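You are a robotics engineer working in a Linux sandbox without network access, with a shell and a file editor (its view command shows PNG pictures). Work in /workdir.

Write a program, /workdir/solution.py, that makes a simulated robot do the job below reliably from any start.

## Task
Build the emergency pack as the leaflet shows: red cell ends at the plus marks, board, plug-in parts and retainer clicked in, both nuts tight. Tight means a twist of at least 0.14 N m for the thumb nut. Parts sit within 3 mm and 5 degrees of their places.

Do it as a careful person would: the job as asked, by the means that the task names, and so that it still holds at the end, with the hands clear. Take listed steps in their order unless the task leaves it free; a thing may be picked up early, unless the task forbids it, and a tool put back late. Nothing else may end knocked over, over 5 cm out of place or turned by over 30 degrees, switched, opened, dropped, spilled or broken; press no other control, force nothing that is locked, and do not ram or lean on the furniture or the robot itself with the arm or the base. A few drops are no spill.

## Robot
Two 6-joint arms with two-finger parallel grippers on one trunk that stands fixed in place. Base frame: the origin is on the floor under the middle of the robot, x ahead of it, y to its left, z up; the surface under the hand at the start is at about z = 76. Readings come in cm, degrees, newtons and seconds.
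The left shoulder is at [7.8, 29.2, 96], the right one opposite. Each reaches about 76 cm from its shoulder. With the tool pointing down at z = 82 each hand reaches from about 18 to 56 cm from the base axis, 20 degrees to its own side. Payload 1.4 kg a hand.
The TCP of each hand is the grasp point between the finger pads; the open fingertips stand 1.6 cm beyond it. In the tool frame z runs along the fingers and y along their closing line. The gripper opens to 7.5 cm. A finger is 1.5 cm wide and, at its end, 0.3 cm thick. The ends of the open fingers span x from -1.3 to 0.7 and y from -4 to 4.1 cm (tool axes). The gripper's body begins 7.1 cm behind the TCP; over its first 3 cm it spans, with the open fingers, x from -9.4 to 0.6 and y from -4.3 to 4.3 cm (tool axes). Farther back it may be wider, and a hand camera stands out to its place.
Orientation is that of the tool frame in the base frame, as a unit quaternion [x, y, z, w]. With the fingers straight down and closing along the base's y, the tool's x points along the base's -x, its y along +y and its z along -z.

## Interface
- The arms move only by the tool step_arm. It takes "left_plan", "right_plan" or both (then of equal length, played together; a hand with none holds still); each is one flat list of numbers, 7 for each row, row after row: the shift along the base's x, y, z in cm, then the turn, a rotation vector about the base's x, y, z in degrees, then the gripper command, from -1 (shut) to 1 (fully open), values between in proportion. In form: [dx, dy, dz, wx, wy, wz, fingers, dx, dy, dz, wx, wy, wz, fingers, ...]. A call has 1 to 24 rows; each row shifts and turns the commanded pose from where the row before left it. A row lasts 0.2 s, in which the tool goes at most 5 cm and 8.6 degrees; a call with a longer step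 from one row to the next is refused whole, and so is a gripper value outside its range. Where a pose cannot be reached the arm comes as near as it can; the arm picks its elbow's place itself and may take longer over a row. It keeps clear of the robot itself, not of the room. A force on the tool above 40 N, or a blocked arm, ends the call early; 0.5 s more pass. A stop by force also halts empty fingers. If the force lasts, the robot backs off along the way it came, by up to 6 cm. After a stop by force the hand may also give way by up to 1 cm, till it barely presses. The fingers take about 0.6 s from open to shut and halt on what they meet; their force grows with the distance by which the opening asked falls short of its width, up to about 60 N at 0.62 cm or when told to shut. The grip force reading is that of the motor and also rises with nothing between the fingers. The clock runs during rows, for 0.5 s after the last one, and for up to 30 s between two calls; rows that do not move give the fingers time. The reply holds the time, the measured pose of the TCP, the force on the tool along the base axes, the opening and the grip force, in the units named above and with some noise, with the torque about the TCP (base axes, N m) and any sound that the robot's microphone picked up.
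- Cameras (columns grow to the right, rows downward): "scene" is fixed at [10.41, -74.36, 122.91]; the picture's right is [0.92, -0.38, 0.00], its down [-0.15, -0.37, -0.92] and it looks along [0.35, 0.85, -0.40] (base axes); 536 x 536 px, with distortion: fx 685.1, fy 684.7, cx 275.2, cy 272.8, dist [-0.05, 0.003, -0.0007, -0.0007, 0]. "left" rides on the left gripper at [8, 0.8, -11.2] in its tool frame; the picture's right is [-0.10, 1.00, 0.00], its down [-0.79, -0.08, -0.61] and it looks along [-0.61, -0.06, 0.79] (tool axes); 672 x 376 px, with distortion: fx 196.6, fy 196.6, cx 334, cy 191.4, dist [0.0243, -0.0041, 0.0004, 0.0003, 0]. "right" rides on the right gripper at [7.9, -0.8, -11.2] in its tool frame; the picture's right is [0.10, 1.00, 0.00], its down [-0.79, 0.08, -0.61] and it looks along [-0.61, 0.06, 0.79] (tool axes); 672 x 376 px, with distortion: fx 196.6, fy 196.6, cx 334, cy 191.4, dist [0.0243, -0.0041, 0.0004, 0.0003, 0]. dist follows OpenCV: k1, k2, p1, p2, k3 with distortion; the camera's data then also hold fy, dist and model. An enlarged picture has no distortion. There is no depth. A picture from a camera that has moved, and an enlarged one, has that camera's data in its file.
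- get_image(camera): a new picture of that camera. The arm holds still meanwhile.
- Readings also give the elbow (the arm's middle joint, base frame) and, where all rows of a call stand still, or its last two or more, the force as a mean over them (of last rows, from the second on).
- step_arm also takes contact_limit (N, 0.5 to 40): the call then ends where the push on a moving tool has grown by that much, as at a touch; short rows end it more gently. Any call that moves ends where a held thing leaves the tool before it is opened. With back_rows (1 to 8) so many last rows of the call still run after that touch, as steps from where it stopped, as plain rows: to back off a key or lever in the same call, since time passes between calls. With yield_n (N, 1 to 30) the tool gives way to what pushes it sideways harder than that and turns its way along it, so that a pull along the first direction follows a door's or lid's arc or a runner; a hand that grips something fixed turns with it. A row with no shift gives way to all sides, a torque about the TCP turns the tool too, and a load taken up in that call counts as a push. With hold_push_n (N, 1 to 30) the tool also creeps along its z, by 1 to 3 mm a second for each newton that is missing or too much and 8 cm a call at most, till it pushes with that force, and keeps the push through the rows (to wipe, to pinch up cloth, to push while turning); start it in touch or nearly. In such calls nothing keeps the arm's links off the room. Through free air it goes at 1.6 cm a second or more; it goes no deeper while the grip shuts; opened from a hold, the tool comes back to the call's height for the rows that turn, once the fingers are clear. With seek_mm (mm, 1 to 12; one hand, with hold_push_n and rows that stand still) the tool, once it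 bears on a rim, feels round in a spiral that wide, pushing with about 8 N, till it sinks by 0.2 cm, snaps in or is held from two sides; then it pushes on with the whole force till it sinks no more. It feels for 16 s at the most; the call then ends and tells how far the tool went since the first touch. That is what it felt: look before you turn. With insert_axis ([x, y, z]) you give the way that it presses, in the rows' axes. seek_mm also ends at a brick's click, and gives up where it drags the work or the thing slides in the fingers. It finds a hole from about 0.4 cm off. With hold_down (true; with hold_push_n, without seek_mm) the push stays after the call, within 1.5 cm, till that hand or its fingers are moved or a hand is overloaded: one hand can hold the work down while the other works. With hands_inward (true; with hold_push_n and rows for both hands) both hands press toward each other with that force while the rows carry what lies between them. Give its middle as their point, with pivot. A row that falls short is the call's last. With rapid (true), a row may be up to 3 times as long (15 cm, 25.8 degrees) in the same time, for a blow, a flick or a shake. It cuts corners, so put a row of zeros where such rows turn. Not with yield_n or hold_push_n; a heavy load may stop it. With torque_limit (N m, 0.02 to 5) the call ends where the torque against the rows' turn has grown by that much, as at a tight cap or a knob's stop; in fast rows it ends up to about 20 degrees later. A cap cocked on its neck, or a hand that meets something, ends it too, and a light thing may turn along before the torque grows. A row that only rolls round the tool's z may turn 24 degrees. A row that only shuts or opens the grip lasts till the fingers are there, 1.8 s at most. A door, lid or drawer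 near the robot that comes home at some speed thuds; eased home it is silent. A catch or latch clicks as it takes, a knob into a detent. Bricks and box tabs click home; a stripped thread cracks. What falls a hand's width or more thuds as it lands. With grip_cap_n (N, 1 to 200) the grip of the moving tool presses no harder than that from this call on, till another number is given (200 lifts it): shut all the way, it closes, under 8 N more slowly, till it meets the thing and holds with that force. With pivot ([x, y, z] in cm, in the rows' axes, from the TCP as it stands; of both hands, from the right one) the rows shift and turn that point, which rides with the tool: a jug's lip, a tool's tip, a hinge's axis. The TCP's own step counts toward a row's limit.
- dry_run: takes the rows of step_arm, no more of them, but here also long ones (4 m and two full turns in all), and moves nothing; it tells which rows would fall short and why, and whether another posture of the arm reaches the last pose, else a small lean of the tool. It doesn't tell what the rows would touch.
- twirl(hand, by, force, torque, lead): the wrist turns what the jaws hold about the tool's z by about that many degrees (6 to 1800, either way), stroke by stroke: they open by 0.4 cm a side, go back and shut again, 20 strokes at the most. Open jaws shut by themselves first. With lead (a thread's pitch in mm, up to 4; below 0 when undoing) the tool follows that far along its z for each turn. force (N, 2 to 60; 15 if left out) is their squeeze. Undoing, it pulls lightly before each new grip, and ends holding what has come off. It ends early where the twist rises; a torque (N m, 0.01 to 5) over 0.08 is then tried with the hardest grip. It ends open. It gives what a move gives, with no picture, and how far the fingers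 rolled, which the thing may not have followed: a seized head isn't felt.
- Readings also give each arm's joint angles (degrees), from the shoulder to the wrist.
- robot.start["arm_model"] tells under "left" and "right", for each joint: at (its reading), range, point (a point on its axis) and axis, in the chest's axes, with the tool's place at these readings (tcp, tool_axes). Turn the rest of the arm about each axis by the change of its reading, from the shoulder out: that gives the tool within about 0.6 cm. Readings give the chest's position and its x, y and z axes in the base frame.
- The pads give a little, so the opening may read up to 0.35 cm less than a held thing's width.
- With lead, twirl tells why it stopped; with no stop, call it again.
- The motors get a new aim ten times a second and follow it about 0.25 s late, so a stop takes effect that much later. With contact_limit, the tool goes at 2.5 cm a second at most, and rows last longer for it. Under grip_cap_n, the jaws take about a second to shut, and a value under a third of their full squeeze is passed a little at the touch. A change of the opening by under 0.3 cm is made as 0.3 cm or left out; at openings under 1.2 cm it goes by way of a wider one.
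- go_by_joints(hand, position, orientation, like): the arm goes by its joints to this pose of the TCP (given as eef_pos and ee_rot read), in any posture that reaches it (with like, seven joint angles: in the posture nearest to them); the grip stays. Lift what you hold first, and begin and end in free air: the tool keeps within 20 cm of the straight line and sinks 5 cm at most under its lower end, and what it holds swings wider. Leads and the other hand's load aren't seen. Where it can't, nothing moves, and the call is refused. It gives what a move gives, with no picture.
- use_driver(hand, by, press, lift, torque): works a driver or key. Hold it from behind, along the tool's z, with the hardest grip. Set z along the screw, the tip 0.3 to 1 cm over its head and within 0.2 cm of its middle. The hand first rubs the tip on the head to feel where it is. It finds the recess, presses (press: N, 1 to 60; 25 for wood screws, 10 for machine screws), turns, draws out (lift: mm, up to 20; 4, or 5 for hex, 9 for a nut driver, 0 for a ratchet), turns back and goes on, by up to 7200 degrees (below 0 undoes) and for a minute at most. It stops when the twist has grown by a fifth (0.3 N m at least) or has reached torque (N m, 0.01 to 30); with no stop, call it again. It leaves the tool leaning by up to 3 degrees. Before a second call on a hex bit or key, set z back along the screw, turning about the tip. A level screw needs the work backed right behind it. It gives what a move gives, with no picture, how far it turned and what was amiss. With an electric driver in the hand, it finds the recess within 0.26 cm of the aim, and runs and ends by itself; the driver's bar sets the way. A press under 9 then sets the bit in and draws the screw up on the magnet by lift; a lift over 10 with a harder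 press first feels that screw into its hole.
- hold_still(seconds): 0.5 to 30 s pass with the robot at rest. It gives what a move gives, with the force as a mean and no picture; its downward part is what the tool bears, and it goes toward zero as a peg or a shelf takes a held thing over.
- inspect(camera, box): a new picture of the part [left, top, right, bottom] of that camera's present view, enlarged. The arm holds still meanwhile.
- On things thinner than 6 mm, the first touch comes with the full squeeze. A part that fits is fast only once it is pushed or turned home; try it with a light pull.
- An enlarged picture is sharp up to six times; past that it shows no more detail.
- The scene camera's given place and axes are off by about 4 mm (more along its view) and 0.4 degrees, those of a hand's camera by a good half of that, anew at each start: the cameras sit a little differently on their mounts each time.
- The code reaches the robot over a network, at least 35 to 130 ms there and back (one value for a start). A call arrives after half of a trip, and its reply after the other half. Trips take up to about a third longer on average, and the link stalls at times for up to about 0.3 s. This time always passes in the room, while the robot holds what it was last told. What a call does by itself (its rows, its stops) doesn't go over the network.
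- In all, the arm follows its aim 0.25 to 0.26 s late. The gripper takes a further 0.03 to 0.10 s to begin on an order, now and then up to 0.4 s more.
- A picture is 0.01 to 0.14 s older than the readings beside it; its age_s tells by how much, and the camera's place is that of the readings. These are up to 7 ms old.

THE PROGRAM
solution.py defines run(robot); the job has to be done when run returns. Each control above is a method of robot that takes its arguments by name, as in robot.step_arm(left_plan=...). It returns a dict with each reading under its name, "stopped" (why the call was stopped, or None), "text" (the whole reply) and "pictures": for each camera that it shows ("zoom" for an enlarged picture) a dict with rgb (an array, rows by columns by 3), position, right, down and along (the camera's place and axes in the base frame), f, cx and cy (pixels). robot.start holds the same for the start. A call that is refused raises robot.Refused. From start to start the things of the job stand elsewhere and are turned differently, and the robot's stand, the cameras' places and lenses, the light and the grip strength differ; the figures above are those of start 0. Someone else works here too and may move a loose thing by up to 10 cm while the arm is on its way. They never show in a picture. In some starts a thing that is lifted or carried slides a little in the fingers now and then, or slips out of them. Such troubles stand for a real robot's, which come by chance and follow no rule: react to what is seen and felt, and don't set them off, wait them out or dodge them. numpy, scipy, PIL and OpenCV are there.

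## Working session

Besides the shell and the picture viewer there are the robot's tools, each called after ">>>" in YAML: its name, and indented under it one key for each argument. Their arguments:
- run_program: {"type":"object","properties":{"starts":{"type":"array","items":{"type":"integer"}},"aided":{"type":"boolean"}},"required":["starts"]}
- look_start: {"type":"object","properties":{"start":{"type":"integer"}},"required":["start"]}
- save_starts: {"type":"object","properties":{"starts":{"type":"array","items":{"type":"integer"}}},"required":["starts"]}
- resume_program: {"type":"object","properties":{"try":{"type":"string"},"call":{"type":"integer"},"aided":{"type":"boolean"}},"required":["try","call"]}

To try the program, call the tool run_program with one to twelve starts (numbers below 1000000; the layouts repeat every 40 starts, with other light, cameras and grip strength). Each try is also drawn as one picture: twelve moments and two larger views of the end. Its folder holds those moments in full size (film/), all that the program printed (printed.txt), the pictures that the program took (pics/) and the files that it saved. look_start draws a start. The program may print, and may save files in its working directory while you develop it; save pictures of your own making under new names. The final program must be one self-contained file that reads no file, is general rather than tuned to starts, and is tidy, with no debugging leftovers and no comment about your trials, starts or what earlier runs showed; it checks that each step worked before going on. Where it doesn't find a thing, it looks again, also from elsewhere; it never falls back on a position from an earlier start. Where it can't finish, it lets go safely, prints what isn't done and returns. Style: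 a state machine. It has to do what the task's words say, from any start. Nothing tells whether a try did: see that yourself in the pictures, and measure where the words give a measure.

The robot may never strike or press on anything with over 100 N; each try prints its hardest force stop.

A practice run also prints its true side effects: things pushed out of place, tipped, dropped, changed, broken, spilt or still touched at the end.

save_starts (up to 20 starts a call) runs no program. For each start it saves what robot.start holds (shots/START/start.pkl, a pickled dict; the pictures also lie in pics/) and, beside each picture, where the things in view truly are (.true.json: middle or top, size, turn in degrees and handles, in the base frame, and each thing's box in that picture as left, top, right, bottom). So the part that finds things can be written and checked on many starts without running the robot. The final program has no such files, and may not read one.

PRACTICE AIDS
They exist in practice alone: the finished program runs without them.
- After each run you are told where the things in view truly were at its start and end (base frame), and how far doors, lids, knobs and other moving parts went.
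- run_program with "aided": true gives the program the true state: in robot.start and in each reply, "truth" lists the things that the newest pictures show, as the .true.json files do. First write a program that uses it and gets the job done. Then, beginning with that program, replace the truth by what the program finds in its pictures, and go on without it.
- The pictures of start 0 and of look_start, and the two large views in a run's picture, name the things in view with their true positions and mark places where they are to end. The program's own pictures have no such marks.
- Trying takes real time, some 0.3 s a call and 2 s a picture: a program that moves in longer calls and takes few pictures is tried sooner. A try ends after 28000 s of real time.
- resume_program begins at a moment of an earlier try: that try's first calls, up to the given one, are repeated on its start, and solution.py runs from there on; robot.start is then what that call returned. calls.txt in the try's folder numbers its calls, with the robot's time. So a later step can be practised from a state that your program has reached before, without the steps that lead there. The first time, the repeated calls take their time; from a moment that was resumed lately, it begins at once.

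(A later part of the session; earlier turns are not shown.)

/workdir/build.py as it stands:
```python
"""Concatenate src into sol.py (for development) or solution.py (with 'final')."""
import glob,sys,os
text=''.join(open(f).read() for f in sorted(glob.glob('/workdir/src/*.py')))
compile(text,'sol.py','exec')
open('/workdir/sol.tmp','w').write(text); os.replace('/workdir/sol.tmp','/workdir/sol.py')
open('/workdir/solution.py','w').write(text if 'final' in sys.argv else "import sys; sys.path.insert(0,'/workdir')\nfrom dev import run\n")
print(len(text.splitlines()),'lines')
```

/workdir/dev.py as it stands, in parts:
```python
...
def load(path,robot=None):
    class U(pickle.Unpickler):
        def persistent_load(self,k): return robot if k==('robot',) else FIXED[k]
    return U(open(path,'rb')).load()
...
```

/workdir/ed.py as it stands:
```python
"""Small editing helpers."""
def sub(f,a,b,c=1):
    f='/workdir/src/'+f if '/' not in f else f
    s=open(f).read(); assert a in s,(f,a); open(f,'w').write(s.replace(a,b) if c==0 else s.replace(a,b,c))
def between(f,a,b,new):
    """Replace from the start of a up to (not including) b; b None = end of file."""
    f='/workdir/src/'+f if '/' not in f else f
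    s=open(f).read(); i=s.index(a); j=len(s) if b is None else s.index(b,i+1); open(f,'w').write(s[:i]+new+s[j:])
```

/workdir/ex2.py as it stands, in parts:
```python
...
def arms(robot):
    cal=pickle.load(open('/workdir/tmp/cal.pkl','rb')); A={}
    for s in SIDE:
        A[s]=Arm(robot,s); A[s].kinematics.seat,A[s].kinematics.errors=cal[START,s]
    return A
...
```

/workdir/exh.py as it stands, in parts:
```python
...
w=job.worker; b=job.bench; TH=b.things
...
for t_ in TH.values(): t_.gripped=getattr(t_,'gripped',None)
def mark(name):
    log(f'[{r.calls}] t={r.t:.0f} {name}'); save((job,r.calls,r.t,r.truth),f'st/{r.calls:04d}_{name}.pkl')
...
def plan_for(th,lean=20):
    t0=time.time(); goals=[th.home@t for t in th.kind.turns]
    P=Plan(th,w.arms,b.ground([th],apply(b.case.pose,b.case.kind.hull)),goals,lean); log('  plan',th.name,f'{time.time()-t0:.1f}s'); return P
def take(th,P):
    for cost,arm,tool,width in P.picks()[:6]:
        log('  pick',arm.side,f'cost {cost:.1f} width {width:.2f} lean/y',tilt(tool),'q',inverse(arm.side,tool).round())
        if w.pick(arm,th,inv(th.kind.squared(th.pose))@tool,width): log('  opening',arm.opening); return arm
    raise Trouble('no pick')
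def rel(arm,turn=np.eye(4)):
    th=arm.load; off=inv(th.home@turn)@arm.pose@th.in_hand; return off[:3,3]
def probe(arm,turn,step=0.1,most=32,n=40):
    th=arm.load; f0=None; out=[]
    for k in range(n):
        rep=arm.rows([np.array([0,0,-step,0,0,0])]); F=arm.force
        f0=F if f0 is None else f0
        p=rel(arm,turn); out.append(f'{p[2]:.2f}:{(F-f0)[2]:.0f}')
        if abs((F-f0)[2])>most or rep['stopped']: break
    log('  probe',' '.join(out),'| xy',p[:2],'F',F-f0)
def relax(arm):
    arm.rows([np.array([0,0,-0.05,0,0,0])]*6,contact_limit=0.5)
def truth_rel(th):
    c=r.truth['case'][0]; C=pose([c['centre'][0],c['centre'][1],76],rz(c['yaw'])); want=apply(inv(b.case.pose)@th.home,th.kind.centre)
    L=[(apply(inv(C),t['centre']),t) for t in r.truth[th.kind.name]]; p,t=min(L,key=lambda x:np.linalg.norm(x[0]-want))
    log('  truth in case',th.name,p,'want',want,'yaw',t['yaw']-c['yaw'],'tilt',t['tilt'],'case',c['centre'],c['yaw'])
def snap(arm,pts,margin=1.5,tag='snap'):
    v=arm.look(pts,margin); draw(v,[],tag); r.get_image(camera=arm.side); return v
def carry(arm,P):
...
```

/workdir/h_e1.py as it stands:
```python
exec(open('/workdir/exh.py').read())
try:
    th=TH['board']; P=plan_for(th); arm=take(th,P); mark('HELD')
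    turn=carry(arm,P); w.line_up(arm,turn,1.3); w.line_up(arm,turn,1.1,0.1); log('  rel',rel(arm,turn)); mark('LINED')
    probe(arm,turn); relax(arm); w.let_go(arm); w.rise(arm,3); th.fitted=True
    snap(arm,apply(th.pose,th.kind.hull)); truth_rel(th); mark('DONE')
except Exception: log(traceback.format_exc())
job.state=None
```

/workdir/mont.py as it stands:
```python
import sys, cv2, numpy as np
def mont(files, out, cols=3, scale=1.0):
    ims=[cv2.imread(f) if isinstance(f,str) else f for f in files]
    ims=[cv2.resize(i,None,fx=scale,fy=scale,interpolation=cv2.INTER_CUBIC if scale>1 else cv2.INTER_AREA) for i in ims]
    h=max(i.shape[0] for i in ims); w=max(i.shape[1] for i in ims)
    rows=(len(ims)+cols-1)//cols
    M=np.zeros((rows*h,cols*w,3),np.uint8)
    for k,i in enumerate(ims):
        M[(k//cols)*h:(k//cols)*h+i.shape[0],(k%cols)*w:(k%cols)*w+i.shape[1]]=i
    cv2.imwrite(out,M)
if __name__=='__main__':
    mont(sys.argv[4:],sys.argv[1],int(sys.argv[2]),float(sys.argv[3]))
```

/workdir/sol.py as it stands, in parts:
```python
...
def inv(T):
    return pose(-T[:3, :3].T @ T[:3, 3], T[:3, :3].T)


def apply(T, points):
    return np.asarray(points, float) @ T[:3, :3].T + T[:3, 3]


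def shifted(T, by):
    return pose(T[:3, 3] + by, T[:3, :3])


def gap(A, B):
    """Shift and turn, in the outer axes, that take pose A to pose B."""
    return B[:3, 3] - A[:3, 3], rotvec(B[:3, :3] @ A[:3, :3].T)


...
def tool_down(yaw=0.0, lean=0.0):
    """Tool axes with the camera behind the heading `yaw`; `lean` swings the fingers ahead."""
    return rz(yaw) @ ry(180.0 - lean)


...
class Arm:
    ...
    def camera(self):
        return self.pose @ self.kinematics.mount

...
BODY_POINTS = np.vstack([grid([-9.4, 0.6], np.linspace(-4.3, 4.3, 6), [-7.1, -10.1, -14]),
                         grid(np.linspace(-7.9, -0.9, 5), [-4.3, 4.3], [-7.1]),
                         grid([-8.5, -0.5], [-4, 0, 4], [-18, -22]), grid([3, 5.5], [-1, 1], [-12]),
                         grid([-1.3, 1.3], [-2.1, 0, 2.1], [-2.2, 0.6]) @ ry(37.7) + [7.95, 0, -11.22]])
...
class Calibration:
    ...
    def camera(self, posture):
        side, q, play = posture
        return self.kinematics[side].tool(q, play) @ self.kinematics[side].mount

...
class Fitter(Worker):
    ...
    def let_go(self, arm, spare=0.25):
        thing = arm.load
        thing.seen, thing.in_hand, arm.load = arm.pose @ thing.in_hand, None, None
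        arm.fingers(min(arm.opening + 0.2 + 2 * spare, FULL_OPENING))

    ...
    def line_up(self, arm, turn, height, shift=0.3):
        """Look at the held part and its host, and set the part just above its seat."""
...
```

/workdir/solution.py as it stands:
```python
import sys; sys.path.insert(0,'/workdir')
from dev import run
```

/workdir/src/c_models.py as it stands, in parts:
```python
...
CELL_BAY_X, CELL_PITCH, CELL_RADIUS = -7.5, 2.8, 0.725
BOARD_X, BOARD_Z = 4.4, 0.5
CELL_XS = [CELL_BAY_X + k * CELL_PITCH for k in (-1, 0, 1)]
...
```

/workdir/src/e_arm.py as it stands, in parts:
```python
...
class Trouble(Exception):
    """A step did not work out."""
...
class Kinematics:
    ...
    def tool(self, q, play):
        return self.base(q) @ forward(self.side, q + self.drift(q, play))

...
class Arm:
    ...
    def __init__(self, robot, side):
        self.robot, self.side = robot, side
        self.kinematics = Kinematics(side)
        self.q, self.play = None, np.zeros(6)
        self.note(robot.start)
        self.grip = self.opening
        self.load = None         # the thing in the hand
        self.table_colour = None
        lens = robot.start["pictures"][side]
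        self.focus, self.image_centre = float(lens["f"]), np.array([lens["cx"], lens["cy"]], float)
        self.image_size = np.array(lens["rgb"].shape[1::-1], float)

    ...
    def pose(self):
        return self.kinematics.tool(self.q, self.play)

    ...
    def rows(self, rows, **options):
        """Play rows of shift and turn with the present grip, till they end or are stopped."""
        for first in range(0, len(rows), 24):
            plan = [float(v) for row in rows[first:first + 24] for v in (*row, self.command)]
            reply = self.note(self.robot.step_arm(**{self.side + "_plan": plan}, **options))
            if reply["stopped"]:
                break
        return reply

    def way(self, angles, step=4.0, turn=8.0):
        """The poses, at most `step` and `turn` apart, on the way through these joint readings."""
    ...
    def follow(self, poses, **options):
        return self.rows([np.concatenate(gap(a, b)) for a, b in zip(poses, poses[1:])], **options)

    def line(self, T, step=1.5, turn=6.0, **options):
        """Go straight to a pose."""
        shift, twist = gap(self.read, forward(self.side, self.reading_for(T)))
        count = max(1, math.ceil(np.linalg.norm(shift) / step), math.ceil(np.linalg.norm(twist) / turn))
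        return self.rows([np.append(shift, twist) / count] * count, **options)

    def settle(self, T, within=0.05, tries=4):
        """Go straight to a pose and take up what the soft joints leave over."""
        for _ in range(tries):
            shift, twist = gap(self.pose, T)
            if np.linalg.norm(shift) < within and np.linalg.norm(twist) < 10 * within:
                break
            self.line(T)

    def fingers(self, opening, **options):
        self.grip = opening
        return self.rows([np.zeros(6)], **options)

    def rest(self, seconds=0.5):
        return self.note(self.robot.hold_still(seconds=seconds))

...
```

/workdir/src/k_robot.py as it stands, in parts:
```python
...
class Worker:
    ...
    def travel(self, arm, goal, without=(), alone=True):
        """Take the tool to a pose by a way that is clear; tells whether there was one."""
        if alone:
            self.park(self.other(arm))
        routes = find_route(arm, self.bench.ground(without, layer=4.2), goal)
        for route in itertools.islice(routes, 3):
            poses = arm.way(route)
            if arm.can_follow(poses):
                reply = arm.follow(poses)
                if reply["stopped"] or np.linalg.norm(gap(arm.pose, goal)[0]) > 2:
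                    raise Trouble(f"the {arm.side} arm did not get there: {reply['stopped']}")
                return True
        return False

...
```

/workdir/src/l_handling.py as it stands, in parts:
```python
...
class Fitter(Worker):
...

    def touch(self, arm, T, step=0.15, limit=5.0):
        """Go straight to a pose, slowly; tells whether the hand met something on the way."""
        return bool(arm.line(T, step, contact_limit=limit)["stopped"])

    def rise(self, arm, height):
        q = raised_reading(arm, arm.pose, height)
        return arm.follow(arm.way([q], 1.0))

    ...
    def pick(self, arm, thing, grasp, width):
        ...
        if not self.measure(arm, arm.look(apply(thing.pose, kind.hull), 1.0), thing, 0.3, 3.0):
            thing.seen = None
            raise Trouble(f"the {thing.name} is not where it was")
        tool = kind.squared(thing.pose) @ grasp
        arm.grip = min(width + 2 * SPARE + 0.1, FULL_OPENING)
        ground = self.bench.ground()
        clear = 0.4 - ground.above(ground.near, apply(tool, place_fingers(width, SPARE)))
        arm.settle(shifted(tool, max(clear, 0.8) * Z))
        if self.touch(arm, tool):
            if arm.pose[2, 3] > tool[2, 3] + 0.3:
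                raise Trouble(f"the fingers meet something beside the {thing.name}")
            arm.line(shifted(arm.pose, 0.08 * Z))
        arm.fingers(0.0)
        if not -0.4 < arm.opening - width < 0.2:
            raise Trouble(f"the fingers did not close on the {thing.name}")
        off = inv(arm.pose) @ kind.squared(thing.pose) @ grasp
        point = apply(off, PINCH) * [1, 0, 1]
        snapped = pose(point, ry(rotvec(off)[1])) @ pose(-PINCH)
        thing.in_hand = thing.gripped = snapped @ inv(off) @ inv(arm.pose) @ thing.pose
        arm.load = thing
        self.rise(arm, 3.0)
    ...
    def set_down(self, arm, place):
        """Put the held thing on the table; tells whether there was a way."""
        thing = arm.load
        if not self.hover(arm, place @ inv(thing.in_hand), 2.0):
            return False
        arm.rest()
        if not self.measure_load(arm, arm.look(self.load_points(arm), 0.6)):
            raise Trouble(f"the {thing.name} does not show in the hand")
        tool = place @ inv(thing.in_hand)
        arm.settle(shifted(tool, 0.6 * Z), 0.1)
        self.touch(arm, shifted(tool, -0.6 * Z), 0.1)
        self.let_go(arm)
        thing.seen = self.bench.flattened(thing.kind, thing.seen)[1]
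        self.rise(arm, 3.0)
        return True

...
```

```bash
cd /workdir && python3 - <<'E'
from ed import *
sub('e_arm.py','''            if reply["stopped"]:
                break
        return reply
''','''            self.clicks += "click" in reply["text"]
            if reply["stopped"]:
                raise Trouble(f"the {self.side} arm was {reply['stopped']}")
''')
sub('e_arm.py','''        self.table_colour = None
''','''        self.table_colour = None
        self.clicks = 0          # how many it has heard
''')
sub('e_arm.py','        return self.rows([np.concatenate(gap(a, b)) for a, b in zip(poses, poses[1:])], **options)','        self.rows([np.concatenate(gap(a, b)) for a, b in zip(poses, poses[1:])], **options)')
sub('e_arm.py','        return self.rows([np.append(shift, twist) / count] * count, **options)','        self.rows([np.append(shift, twist) / count] * count, **options)')
sub('e_arm.py','        return self.rows([np.zeros(6)], **options)','        self.rows([np.zeros(6)], **options)')
between('e_arm.py','    def settle(','    def fingers(','''    def shift(self, by):
        self.rows([np.append(by, np.zeros(3))])

    def settle(self, T, within=0.05, tries=5):
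        """Go straight to a pose and take up what the soft joints leave over."""
        for _ in range(tries):
            shift, twist = gap(self.pose, T)
            if np.linalg.norm(shift) > 0.4 or np.linalg.norm(twist) > 8 * within:
                self.line(T)
            elif np.linalg.norm(shift * [1, 1, 0.3]) > within:
                self.shift(0.6 * shift)

    def descend(self, T, step=0.25, force=4.0):
        """Go down to a pose step by step; tells whether something stopped the hand with this force."""
        free, lag, push = self.force[2], 0.0, 0.0
        while self.pose[2, 3] > T[2, 3] + 0.06 and not (lag > 0.2 and push > force or lag > 4):
            left = T[:3, 3] - self.pose[:3, 3]
            move = np.append(0.5 * left[:2] * (push < 3), max(left[2], -step))
            self.shift(move)
            lag += self.pose[2, 3] - T[2, 3] + left[2] - move[2]
            push = self.force[2] - free
        stopped = lag > 0.2 and push > force or lag > 4
        give = max(lag, 0.2) / max(push, 4)
        for _ in range(4):
            if self.force[2] - free > 3 and lag > 0.15:
                self.shift(Z * give * (self.force[2] - free - 1))
        return stopped

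''')
sub('k_robot.py','''                reply = arm.follow(poses)
                if reply["stopped"] or np.linalg.norm(gap(arm.pose, goal)[0]) > 2:
                    raise Trouble(f"the {arm.side} arm did not get there: {reply['stopped']}")''','''                arm.follow(poses)
                if np.linalg.norm(gap(arm.pose, goal)[0]) > 2:
                    raise Trouble(f"the {arm.side} arm did not get there")''')
between('l_handling.py','    def touch(','    def rise(','')
sub('l_handling.py','        return arm.follow(arm.way([q], 1.0))','        arm.follow(arm.way([q], 1.0))')
between('l_handling.py','        if self.touch(arm, tool):','        arm.fingers(0.0)','''        if arm.descend(tool, 0.5):
            if arm.pose[2, 3] > tool[2, 3] + 0.3:
                raise Trouble(f"the fingers meet something beside the {thing.name}")
            arm.shift(0.15 * Z)
''')
sub('l_handling.py','self.touch(arm, shifted(tool, -0.6 * Z), 0.1)','arm.descend(shifted(tool, -0.6 * Z))')
sub('/workdir/exh.py','def mark(','for a_ in w.arms: a_.clicks=getattr(a_,"clicks",0)\ndef mark(')
between('/workdir/exh.py','def probe(','def truth_rel','''def probe(arm,turn,step=0.15,most=30,n=40,where=None):
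    f0=arm.force; out=[]; c=arm.clicks
    for k in range(n):
        arm.shift(-step*Z); F=arm.force-f0
        p=rel(arm,turn) if where is None else where(); out.append(f'{p[2]:.2f}:{F[2]:.0f}'+'*'*(arm.clicks-c)); c=arm.clicks
        if F[2]>most: break
        if F[2]>12: step=max(step,0.25)
    log('  probe',' '.join(out),'| xy',p[:2],'F',F)
    for k in range(8):
        F=arm.force-f0
        if F[2]>2.5: arm.shift(Z*F[2]/25)
    log('  eased',rel(arm,turn) if where is None else where(),arm.force-f0)
''')
sub('/workdir/h_e1.py','relax(arm); ','')
E
python3 build.py; echo "{'hook':'/workdir/h_e1.py','resume':'/workdir/runs/014_start0/st/0269_FINISH.pkl'}" > cfg.txt
```

```text
2088 lines
```

>>> resume_program:
  try: "014_start0"
  call: 269
  aided: true

```text
start 0: the program ran to its end; ended at 417 s after 26 calls; force stops 0; side effects: none; picture: runs/018_start0/film.png
truly, at the start (base frame, cm): pack case middle [39.2, 5.8, 78.5], turned -90.0 degrees; battery cell middle [28.8, -13.8, 77.0], turned -136.0 degrees; battery cell middle [32.8, -20.2, 77.3], turned 76.0 degrees; battery cell middle [47.4, -28.1, 76.7], turned -54.0 degrees; pack cover middle [23.3, 9.3, 77.3], turned 94.0 degrees; control board middle [51.4, -9.4, 77.0], turned 81.0 degrees; fuse carrier middle [46.2, 42.2, 77.1], turned -42.0 degrees; current selector middle [24.9, 32.3, 76.6], turned 60.0 degrees; test button middle [51.8, 4.7, 76.5], turned -12.0 degrees; lamp terminal middle [30.6, 19.8, 76.5], turned -35.0 degrees; mains terminal middle [29.5, 31.7, 76.5], turned -156.0 degrees; cell retainer middle [38.3, 32.8, 77.5], turned 163.0 degrees; thumb nut middle [31.4, -0.1, 76.6], turned -91.0 degrees; thumb nut middle [22.3, -11.1, 76.6],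 turned -122.0 degrees; cell rest middle [29.9, -22.1, 76.8], turned -81.0 degrees; kitting block middle [43.8, 35.4, 76.6], turned -117.0 degrees
truly, at the end (base frame, cm): pack case middle [39.2, 5.8, 78.5], turned -90.0 degrees; battery cell middle [28.8, -13.8, 77.0], turned -136.0 degrees; battery cell middle [32.8, -20.2, 77.3], turned 76.0 degrees; battery cell middle [47.4, -28.1, 76.7], turned -54.0 degrees; pack cover middle [23.3, 9.3, 77.3], turned 94.0 degrees; control board middle [41.1, -39.6, 77.0], turned 0.0 degrees; fuse carrier middle [46.2, 42.2, 77.1], turned -42.0 degrees; current selector middle [24.9, 32.3, 76.6], turned 60.0 degrees; test button middle [51.8, 4.7, 76.5], turned -12.0 degrees; lamp terminal middle [30.6, 19.8, 76.5], turned -35.0 degrees; mains terminal middle [29.5, 31.7, 76.5], turned -156.0 degrees; cell retainer middle [38.3, 32.8, 77.5], turned 163.0 degrees; thumb nut middle [31.4, -0.1, 76.6], turned -91.0 degrees; thumb nut middle [22.3, -11.1, 76.6], turned -122.0 degrees; cell rest middle [29.9, -22.1, 76.8], turned -81.0 degrees; kitting block middle [43.8, 35.4, 76.6], turned -117.0 degrees
```

```bash
cd /workdir && cut -c1-400 runs/018_start0/log.txt; python3 mont.py tmp/a.png 2 1 runs/018_start0/dbg/00[2-7]*.jpg
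```

```text
resumed /workdir/runs/014_start0/st/0269_FINISH.pkl State.FINISH
  plan board 0.8s
  pick right cost 3.4 width 2.20 lean/y (5, 171) q [ 26.  69.  42.  67.  86. -56.]
    1 board s0.79 n648 sw-0.006 moved [-0.08  0.31 -0.06] [-0.   0.   0.2]
    2 held_board s0.78 n554 sw-0.000 moved [0.11 0.03 0.03] [-0.2 -0.4  0.2]
  opening 2.1
[282] t=403 HELD
  dest False 3.4 [ 42. -40.  76.] lean/y (4, 90) q [-14.  38. 100.  38.  89. -15.]
    3 held_board s0.83 n552 sw0.001 moved [0.12 0.02 0.02] [-0.2 -0.3  0.2]
Traceback (most recent call last):
  File "<string>", line 4, in <module>
  File "/workdir/sol.py", line 2017, in line_up
    thing, host = arm.load, arm.load.host
                            ^^^^^^^^^^^^^
AttributeError: 'NoneType' object has no attribute 'host'

END calls 295 t=417 cpu=3 real=32
```

View /workdir/tmp/a.png

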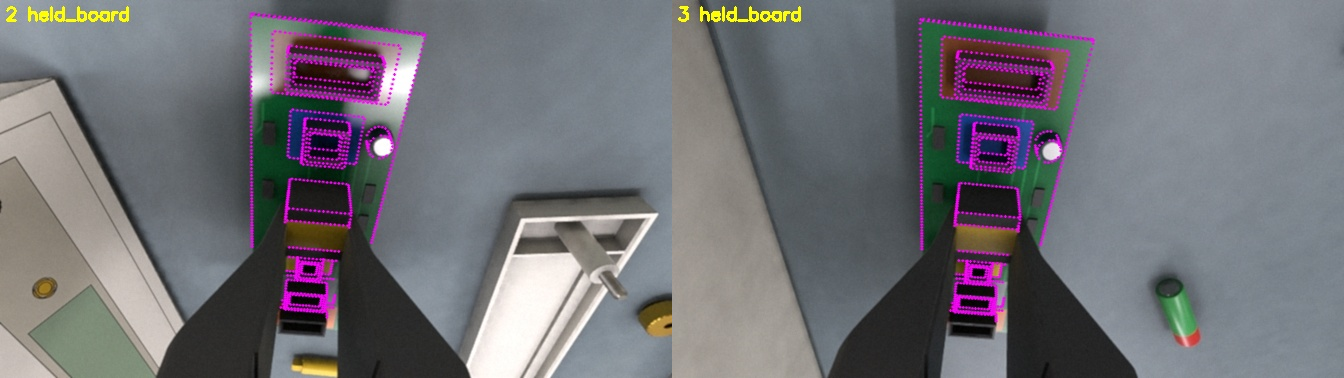

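```bash
cd /workdir && cat > h_e1.py <<'E'
exec(open('/workdir/exh.py').read())
ENTRY={'board':0.8,'cell':0.8,'retainer':0.6,'cover':1.35,'nut':1.05}
try:
  for name in eval(open('/workdir/cfg.txt').read())['parts']:
    th=TH[name]
    for trial in range(4):
        if th.fitted: break
        P=plan_for(th,eval(open('/workdir/cfg.txt').read()).get('lean',{}).get(name,20))
        arm=next((a for a in w.arms if a.load is th),None) or take(th,P)
        turn=carry(arm,P)
        if turn is None: mark('PUT'); continue
        e=ENTRY.get(th.kind.name,0.7)
        w.line_up(arm,turn,e+0.6); w.line_up(arm,turn,e+0.3,0.1); log('  rel',rel(arm,turn)); mark('LINED')
        probe(arm,turn); w.let_go(arm); w.rise(arm,3); th.fitted=True
        snap(arm,apply(th.pose,th.kind.hull)); truth_rel(th); mark('DONE')
except Exception: log(traceback.format_exc())
job.state=None
E
echo "{'hook':'/workdir/h_e1.py','resume':'/workdir/runs/018_start0/st/0282_HELD.pkl','parts':['board','selector','fuse']}" > cfg.txt
```

```text
(no output)
```

>>> resume_program:
  try: "018_start0"
  call: 282
  aided: true

```text
start 0: the program ran to its end; ended at 692 s after 274 calls; force stops 0; side effects: none; picture: runs/019_start0/film.png
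truly, at the start (base frame, cm): pack case middle [39.2, 5.8, 78.5], turned -90.0 degrees; battery cell middle [28.8, -13.8, 77.0], turned -136.0 degrees; battery cell middle [32.8, -20.2, 77.3], turned 76.0 degrees; battery cell middle [47.4, -28.1, 76.7], turned -54.0 degrees; pack cover middle [23.3, 9.3, 77.3], turned 94.0 degrees; control board middle [51.4, -9.4, 77.0], turned 81.0 degrees; fuse carrier middle [46.2, 42.2, 77.1], turned -42.0 degrees; current selector middle [24.9, 32.3, 76.6], turned 60.0 degrees; test button middle [51.8, 4.7, 76.5], turned -12.0 degrees; lamp terminal middle [30.6, 19.8, 76.5], turned -35.0 degrees; mains terminal middle [29.5, 31.7, 76.5], turned -156.0 degrees; cell retainer middle [38.3, 32.8, 77.5], turned 163.0 degrees; thumb nut middle [31.4, -0.1, 76.6], turned -91.0 degrees; thumb nut middle [22.3, -11.1, 76.6], turned -122.0 degrees; cell rest middle [29.9, -22.1, 76.8], turned -81.0 degrees; kitting block middle [43.8, 35.4, 76.6], turned -117.0 degrees
truly, at the end (base frame, cm): pack case middle [39.2, 5.8, 78.5], turned -90.0 degrees; battery cell middle [28.8, -13.8, 77.0], turned -136.0 degrees; battery cell middle [32.8, -20.2, 77.3], turned 76.0 degrees; battery cell middle [47.4, -28.1, 76.7], turned -54.0 degrees; pack cover middle [23.3, 9.3, 77.3], turned 94.0 degrees; control board middle [39.2, 1.4, 77.7], turned -90.0 degrees; fuse carrier middle [39.1, 7.2, 77.9], turned 91.0 degrees; current selector middle [39.2, 5.0, 77.9], turned -89.0 degrees; test button middle [51.8, 4.7, 76.5], turned -12.0 degrees; lamp terminal middle [30.6, 19.8, 76.5], turned -35.0 degrees; cell retainer middle [38.9, 33.1, 77.6], turned 162.0 degrees; thumb nut middle [31.4, -0.1, 76.6], turned -91.0 degrees; thumb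 nut middle [22.3, -11.1, 76.6], turned -122.0 degrees; leaflet middle [69.0, 6.9, 89.3], turned -87.0 degrees; kitting block middle [43.8, 35.5, 76.6], turned -117.0 degrees; cell rest middle [29.9, -22.1, 76.8], turned -81.0 degrees
```

```bash
cd /workdir; cut -c1-300 runs/019_start0/log.txt
```

```text
resumed /workdir/runs/018_start0/st/0282_HELD.pkl State.FINISH
  plan board 0.7s
  dest False 3.4 [ 42. -40.  76.] lean/y (4, 90) q [-14.  38. 100.  38.  89. -15.]
    1 held_board s0.84 n546 sw0.001 moved [0.12 0.02 0.02] [-0.2 -0.3  0.2]
[296] t=419 PUT
  plan board 0.5s
  pick right cost 0.0 width 2.20 lean/y (0, 180) q [ -9.  32. 111.  37.  90. -99.]
    2 board s0.81 n1179 sw-0.001 moved [-0.04  0.2   0.  ] [-0.2  0.1  0.4]
    3 held_board s0.78 n1189 sw0.001 moved [ 0.02  0.03 -0.02] [-0.1  0.1  0.1]
  opening 2.1
  dest True 0.0 [40.27  1.39 76.5 ] lean/y (0, 90) q [40. 64. 51. 65. 90. 39.]
    4 held_board s0.78 n1014 sw0.001 moved [ 0.01  0.03 -0.01] [-0.1  0.1  0.1]
    5 case s0.82 n446 sw0.000 moved [0.04 0.02 0.01] [-0.1  0.  -0. ]
    6 held_board s0.74 n1013 sw0.001 moved [ 0.01  0.03 -0.01] [-0.1  0.1  0.1]
    7 case s0.84 n419 sw0.001 moved [-0.06  0.   -0.01] [-0.   0.1  0. ]
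  rel [-0.01 -0.02  1.1 ]
[324] t=449 LINED
   #339 step_arm {} F [3.6, 2.3, 12.5] o 2.1 z 78.71 | heard: snap
  probe 0.99:0 0.92:-0 0.80:1 0.65:0 0.50:0 0.21:0 0.19:0 0.09:5 0.06:5 0.05:6 0.04:5 -0.03:8 -0.06:9 -0.08:12 -0.18:13 -0.22:17 -0.29:20 -0.35:22 -0.45:25 -0.50:26 -0.55:28 -0.71:31 | xy [ 0.15 -0.34] F [ 5.2  1.3 30.9]
  eased [-0.09 -0.08 -0.04] [-0.1 -1.9  2.3]
  truth in case board [4.4 0.1 1.7] want [ 4.4  -0.    1.55] yaw 0.0 tilt 0 case [39.1, 5.8, 78.5] -90.0
[355] t=474 DONE
  plan selector 1.8s
  pick left cost 9.1 width 1.40 lean/y (15, 151) q [-22.  24. 133.  35.  81.  38.]
    9 selector s0.74 n146 sw-0.013 moved [-0.06 -0.08 -0.03] [-0.3  0.5 -0.8]
    10 held_selector s0.83 n133 sw-0.009 moved [0.03 0.   0.02] [ 0.1 -0.7 -0.3]
  opening 1.29
  dest False 8.9 [30.  45.  76.6] lean/y (16, 180) q [-44.  34. 115.  42.  79.  45.]
    11 held_selector s0.85 n133 sw-0.008 moved [0.03 0.01 0.02] [-0.3 -1.  -0.5]
[388] t=515 PUT
  plan selector 1.3s
  pick left cost 5.3 width 1.40 lean/y (50, -179) q [ -6.  19. 144.  10. 140.  82.]
    12 selector s0.88 n125 sw-0.024 moved [ 0.03 -0.01 -0.15] [0.5 0.4 0.2]
    13 held_selector s0.85 n60 sw-0.013 moved [-0.07 -0.01  0.  ] [-0.1 -1.8  0.5]
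  opening 1.26
  dest False 3.8 [30. 44. 76.] lean/y (41, -180) q [-51.  55.  92.  67.  65.  32.]
    14 held_selector s0.71 n58 sw-0.009 moved [-0.    0.    0.03] [-0.1  1.3  0.3]
[418] t=549 PUT
  plan selector 1.5s
  pick left cost 0.0 width 1.40 lean/y (0, -180) q [-37.  23. 126.  32.  90.  53.]
    15 selector s0.79 n117 sw-0.022 moved [ 0.03 -0.05 -0.05] [ 0.1 -0.  -0.3]
    16 held_selector s0.69 n109 sw-0.012 moved [0.02 0.01 0.05] [ 0.7 -0.8  0.4]
  opening 1.29
  dest True 0.0 [40.23  5.01 76.81] lean/y (1, 1) q [ 41.  49.  78.  53.  91. -48.]
    17 held_selector s0.77 n62 sw-0.025 moved [ 0.02 -0.01  0.06] [0.1 1.  0.2]
    18 board s0.85 n546 sw-0.008 moved [ 0.14  0.02 -0.13] [-0.   0.2  0.1]
    19 held_selector s0.78 n67 sw-0.015 moved [ 0.02 -0.    0.04] [0.1 0.8 0.1]
    20 board s0.84 n517 sw-0.011 moved [-0.08 -0.18  0.02] [-0.   0.1 -0.2]
  rel [ 0.02 -0.01  0.96]
[446] t=581 LINED
   #459 step_arm {} F [-1.7, 0.1, 16.3] o 1.29 z 79.43 | heard: snap
  probe 0.91:2 0.78:-0 0.58:1 0.51:2 0.33:1 0.16:1 0.14:3 0.09:4 0.06:11 0.05:9 0.01:12 -0.00:14 -0.17:17 -0.21:21 -0.24:24 -0.29:26 -0.40:28 -0.60:29 -0.87:31 | xy [-0.6 -0.3] F [-1.3 -1.8 30.9]
  eased [-0.15  0.05  0.02] [-2.  -0.2  2.1]
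  truth in case selector [0.8 0.  1.9] want [ 0.8 -0.   1.8] yaw 1.0 tilt 0 case [39.1, 5.8, 78.5] -90.0
[472] t=601 DONE
  plan fuse 1.4s
  pick left cost 5.7 width 2.70 lean/y (50, 48) q [-31.  38. 111.  13.  43. -65.]
    22 fuse s0.90 n146 sw-0.025 moved [-0.1   0.01 -0.23] [-0.4 -0.4  0.4]
    23 held_fuse s0.88 n102 sw-0.016 moved [0.03 0.   0.08] [ 0.1  1.6 -0.1]
  opening 2.55
  dest False 3.8 [32. 44. 76.] lean/y (38, 0) q [  2.  30. 138.  14. 128. -88.]
    24 held_fuse s0.91 n101 sw-0.008 moved [0.05 0.   0.05] [ 0.1  1.7 -0.2]
[497] t=632 PUT
  plan fuse 1.4s
  pick left cost 0.0 width 2.70 lean/y (0, 179) q [-36.  26. 121.  34.  90.  54.]
    25 fuse s0.77 n172 sw-0.028 moved [ 0.02 -0.1  -0.09] [-0.1  0.1 -0.5]
    26 held_fuse s0.73 n139 sw-0.016 moved [-0.    0.02  0.07] [-0.1 -0.8 -0. ]
  opening 2.59
  dest True 0.0 [40.27  7.05 76.71] lean/y (1, 0) q [ 39.  47.  81.  53.  90. -51.]
    27 held_fuse s0.85 n114 sw-0.016 moved [-0.    0.01  0.06] [-0.2  0.8  0.1]
    28 board s0.91 n462 sw-0.003 moved [ 0.06  0.13 -0.06] [0.  0.1 0.1]
    29 held_fuse s0.89 n121 sw-0.028 moved [-0.02  0.03  0.1 ] [-0.3  1.2  0. ]
    30 board s0.85 n420 sw-0.005 moved [-0.07 -0.08  0.04] [ 0.1 -0.1 -0.1]
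  rel [0.02 0.03 1.04]
[530] t=671 LINED
   #544 step_arm {} F [-0.7, -2.4, 20.3] o 2.59 z 79.37 | heard: snap
  probe 0.92:1 0.81:0 0.67:1 0.54:1 0.34:1 0.22:1 0.11:2 0.05:7 0.03:7 -0.01:9 -0.03:10 -0.06:15 -0.12:17 -0.25:21 -0.30:24 -0.35:27 -0.51:29 -0.71:29 -0.89:31 | xy [-0.5  -0.28] F [ 0.1 -5.2 31.3]
  eased [-0.13  0.15 -0.05] [-0.4 -1.   1.1]
  truth in case fuse [-1.4 -0.1  1.9] want [-1.4  0.   1.8] yaw 181.0 tilt 0 case [39.2, 5.8, 78.5] -90.0
[556] t=692 DONE
END calls 556 t=692 cpu=22 real=296
```

```bash
cd /workdir && python3 mont.py tmp/a.png 3 0.75 runs/019_start0/dbg/0{13,14,15,19,20,21,22,23,24}*.jpg; cat > tmp/n6.py <<'E'
import dev; from dev import *
class R: 
    start={}; Refused=Exception
for f in sorted(glob.glob('runs/019_start0/st/*')):
    job,calls,t,truth=load(f,R()); print(f[-14:],truth['retainer'][0]['centre'],truth['block'][0]['centre'])
v,items=load(glob.glob('runs/019_start0/dbg/023*.pkl')[0]); job,*_=load('runs/019_start0/st/0472_DONE.pkl',R())
arm=job.worker.arms[0]; T=shifted(v.camera@inv(arm.kinematics.mount),-3*Z); print(T)
th=job.bench.things['retainer']; print(apply(inv(T),th.kind.hull@th.pose[:3,:3].T+th.pose[:3,3]).round(1)[::4].tolist())
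print(apply(T,BODY_POINTS)[:,2].round(1))
E
./py tmp/n6.py;  python3 mont.py tmp/a.png 3 0.75 runs/019_start0/dbg/0{13,14,15,19,20,21,22,23,24}*.jpg
```

```text
t/0296_PUT.pkl [38.3, 32.8, 77.5] [43.8, 35.4, 76.6]
0324_LINED.pkl [38.3, 32.8, 77.5] [43.8, 35.4, 76.6]
/0355_DONE.pkl [38.3, 32.8, 77.5] [43.8, 35.4, 76.6]
t/0388_PUT.pkl [38.3, 32.8, 77.5] [43.8, 35.4, 76.6]
t/0418_PUT.pkl [38.3, 32.8, 77.5] [43.8, 35.4, 76.6]
0446_LINED.pkl [38.3, 32.8, 77.5] [43.8, 35.4, 76.6]
/0472_DONE.pkl [38.3, 32.8, 77.5] [43.8, 35.4, 76.6]
t/0497_PUT.pkl [38.9, 33.1, 77.6] [43.8, 35.5, 76.6]
0530_LINED.pkl [38.9, 33.1, 77.6] [43.8, 35.5, 76.6]
/0556_DONE.pkl [38.9, 33.1, 77.6] [43.8, 35.5, 76.6]
[[-0.47  0.67  0.58 46.17]
 [ 0.42  0.74 -0.52 43.23]
 [-0.78 -0.   -0.63 77.79]
 [ 0.    0.    0.    1.  ]]
[[0.0, -15.2, -1.0], [1.1, -13.9, -0.9], [2.2, -12.6, -0.8], [-0.1, -14.6, 0.6], [1.0, -13.3, 0.7], [-0.9, -11.4, 0.1], [-0.2, -14.0, 2.2], [-2.1, -12.1, 1.6], [-1.0, -10.8, 1.7], [-3.3, -12.8, 3.1], [-2.2, -11.5, 3.2], [-1.1, -10.2, 3.3], [-3.4, -12.2, 4.7], [-2.3, -10.9, 4.8]]
[89.6 91.5 93.9 89.6 91.5 93.9 89.6 91.5 93.9 89.6 91.5 93.9 89.6 91.4 93.9 89.6 91.4 93.9 81.8 83.7 86.1 81.8 83.7 86.1 81.8 83.7 86.1 81.8 83.7 86.1 81.8 83.7 86.1 81.8 83.7 86.1 88.4 88.4 87.  87.  85.7 85.7 84.3
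 84.3 83.  83.  95.7 98.2 95.7 98.2 95.7 98.2 89.5 92.  89.5 92.  89.5 92.  83.  83.  81.1 81.1 80.  80.  80.  80.  80.  80.  77.4 77.4 77.4 77.4 77.4 77.4]
```

View /workdir/tmp/a.png

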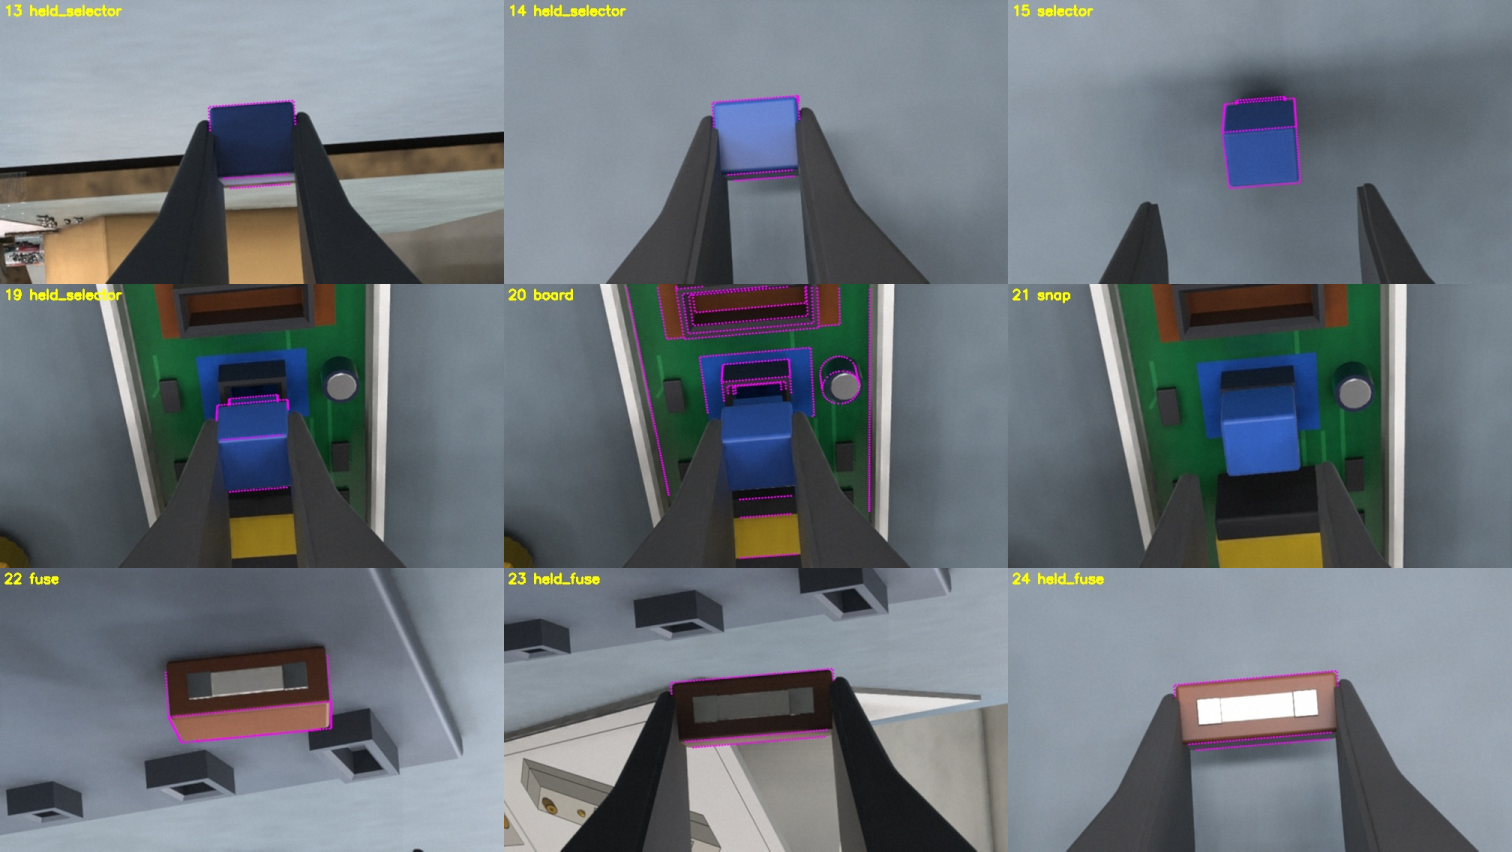

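```bash
cd /workdir && python3 - <<'E'
from ed import *
sub('c_models.py','BOARD_X, BOARD_Z = 4.4, 0.5','BOARD_X, BOARD_Z = 4.4, 0.6')
sub('e_arm.py','"click" in reply["text"]','any(sound in reply["text"] for sound in ("heard: snap", "heard: click"))')
sub('/workdir/exh.py',"if F[2]>most: break","if F[2]>most or '*' in out[-1]: break")
sub('/workdir/exh.py',"most=30","most=26")
sub('/workdir/exh.py','def mark(','TH["board"].seat=pose([BOARD_X,0,BOARD_Z])\ndef mark(')
sub('/workdir/h_e1.py',"try:\n","""def body_pictures():
    arm=w.arms[1]; out=[]
    for yaw,op in ((0,0.3),(-65,0.3),(-65,7.5),(25,7.5),(25,2.5),(115,2.5)):
        arm.grip=op; w.travel(arm,pose([32,-34,94],tool_down(yaw))); arm.rest(1)
        out.append((r.inspect(camera='scene',box=[130,40,536,446])['pictures']['zoom'],arm.pose,arm.opening))
    pickle.dump(out,open('body.pkl','wb'))
try:
  if eval(open('/workdir/cfg.txt').read()).get('body'): body_pictures()
""")
E
python3 build.py; echo "{'hook':'/workdir/h_e1.py','resume':'/workdir/runs/019_start0/st/0556_DONE.pkl','body':1,'parts':['mains','lamp','button','cell 1','cell 2','cell 3']}" > cfg.txt
```

```text
2088 lines
```

>>> resume_program:
  try: "019_start0"
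  call: 556
  aided: true

```text
start 0: the program ran to its end; ended at 1095 s after 374 calls; force stops 0; side effects: em cell0 is still touched; picture: runs/020_start0/film.png
truly, at the start (base frame, cm): pack case middle [39.2, 5.8, 78.5], turned -90.0 degrees; battery cell middle [28.8, -13.8, 77.0], turned -136.0 degrees; battery cell middle [32.8, -20.2, 77.3], turned 76.0 degrees; battery cell middle [47.4, -28.1, 76.7], turned -54.0 degrees; pack cover middle [23.3, 9.3, 77.3], turned 94.0 degrees; control board middle [51.4, -9.4, 77.0], turned 81.0 degrees; fuse carrier middle [46.2, 42.2, 77.1], turned -42.0 degrees; current selector middle [24.9, 32.3, 76.6], turned 60.0 degrees; test button middle [51.8, 4.7, 76.5], turned -12.0 degrees; lamp terminal middle [30.6, 19.8, 76.5], turned -35.0 degrees; mains terminal middle [29.5, 31.7, 76.5], turned -156.0 degrees; cell retainer middle [38.3, 32.8, 77.5], turned 163.0 degrees; thumb nut middle [31.4, -0.1, 76.6], turned -91.0 degrees; thumb nut middle [22.3, -11.1, 76.6], turned -122.0 degrees; cell rest middle [29.9, -22.1, 76.8], turned -81.0 degrees; kitting block middle [43.8, 35.4, 76.6], turned -117.0 degrees
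truly, at the end (base frame, cm): pack case middle [39.2, 5.8, 78.5], turned -89.0 degrees; battery cell middle [28.9, -13.6, 79.7], turned -135.0 degrees; battery cell middle [32.8, -20.2, 77.3], turned 76.0 degrees; battery cell middle [47.4, -28.1, 76.7], turned -54.0 degrees; pack cover middle [23.3, 9.3, 77.3], turned 94.0 degrees; control board middle [39.2, 1.4, 77.7], turned -89.0 degrees; fuse carrier middle [39.2, 7.2, 77.9], turned 91.0 degrees; current selector middle [39.2, 5.0, 77.9], turned -89.0 degrees; test button middle [39.2, -0.6, 78.6], turned -85.0 degrees; lamp terminal middle [39.3, -2.6, 77.9], turned 91.0 degrees; mains terminal middle [39.3, -4.6, 77.9], turned 91.0 degrees; cell retainer middle [39.2, 33.0, 77.6], turned 163.0 degrees; thumb nut middle [31.4, -0.1, 76.6], turned -91.0 degrees; thumb nut middle [22.3, -11.1, 76.6], turned -122.0 degrees; cell rest middle [29.9, -22.1, 76.8], turned -81.0 degrees; leaflet middle [69.0, 6.9, 89.3], turned -87.0 degrees
```

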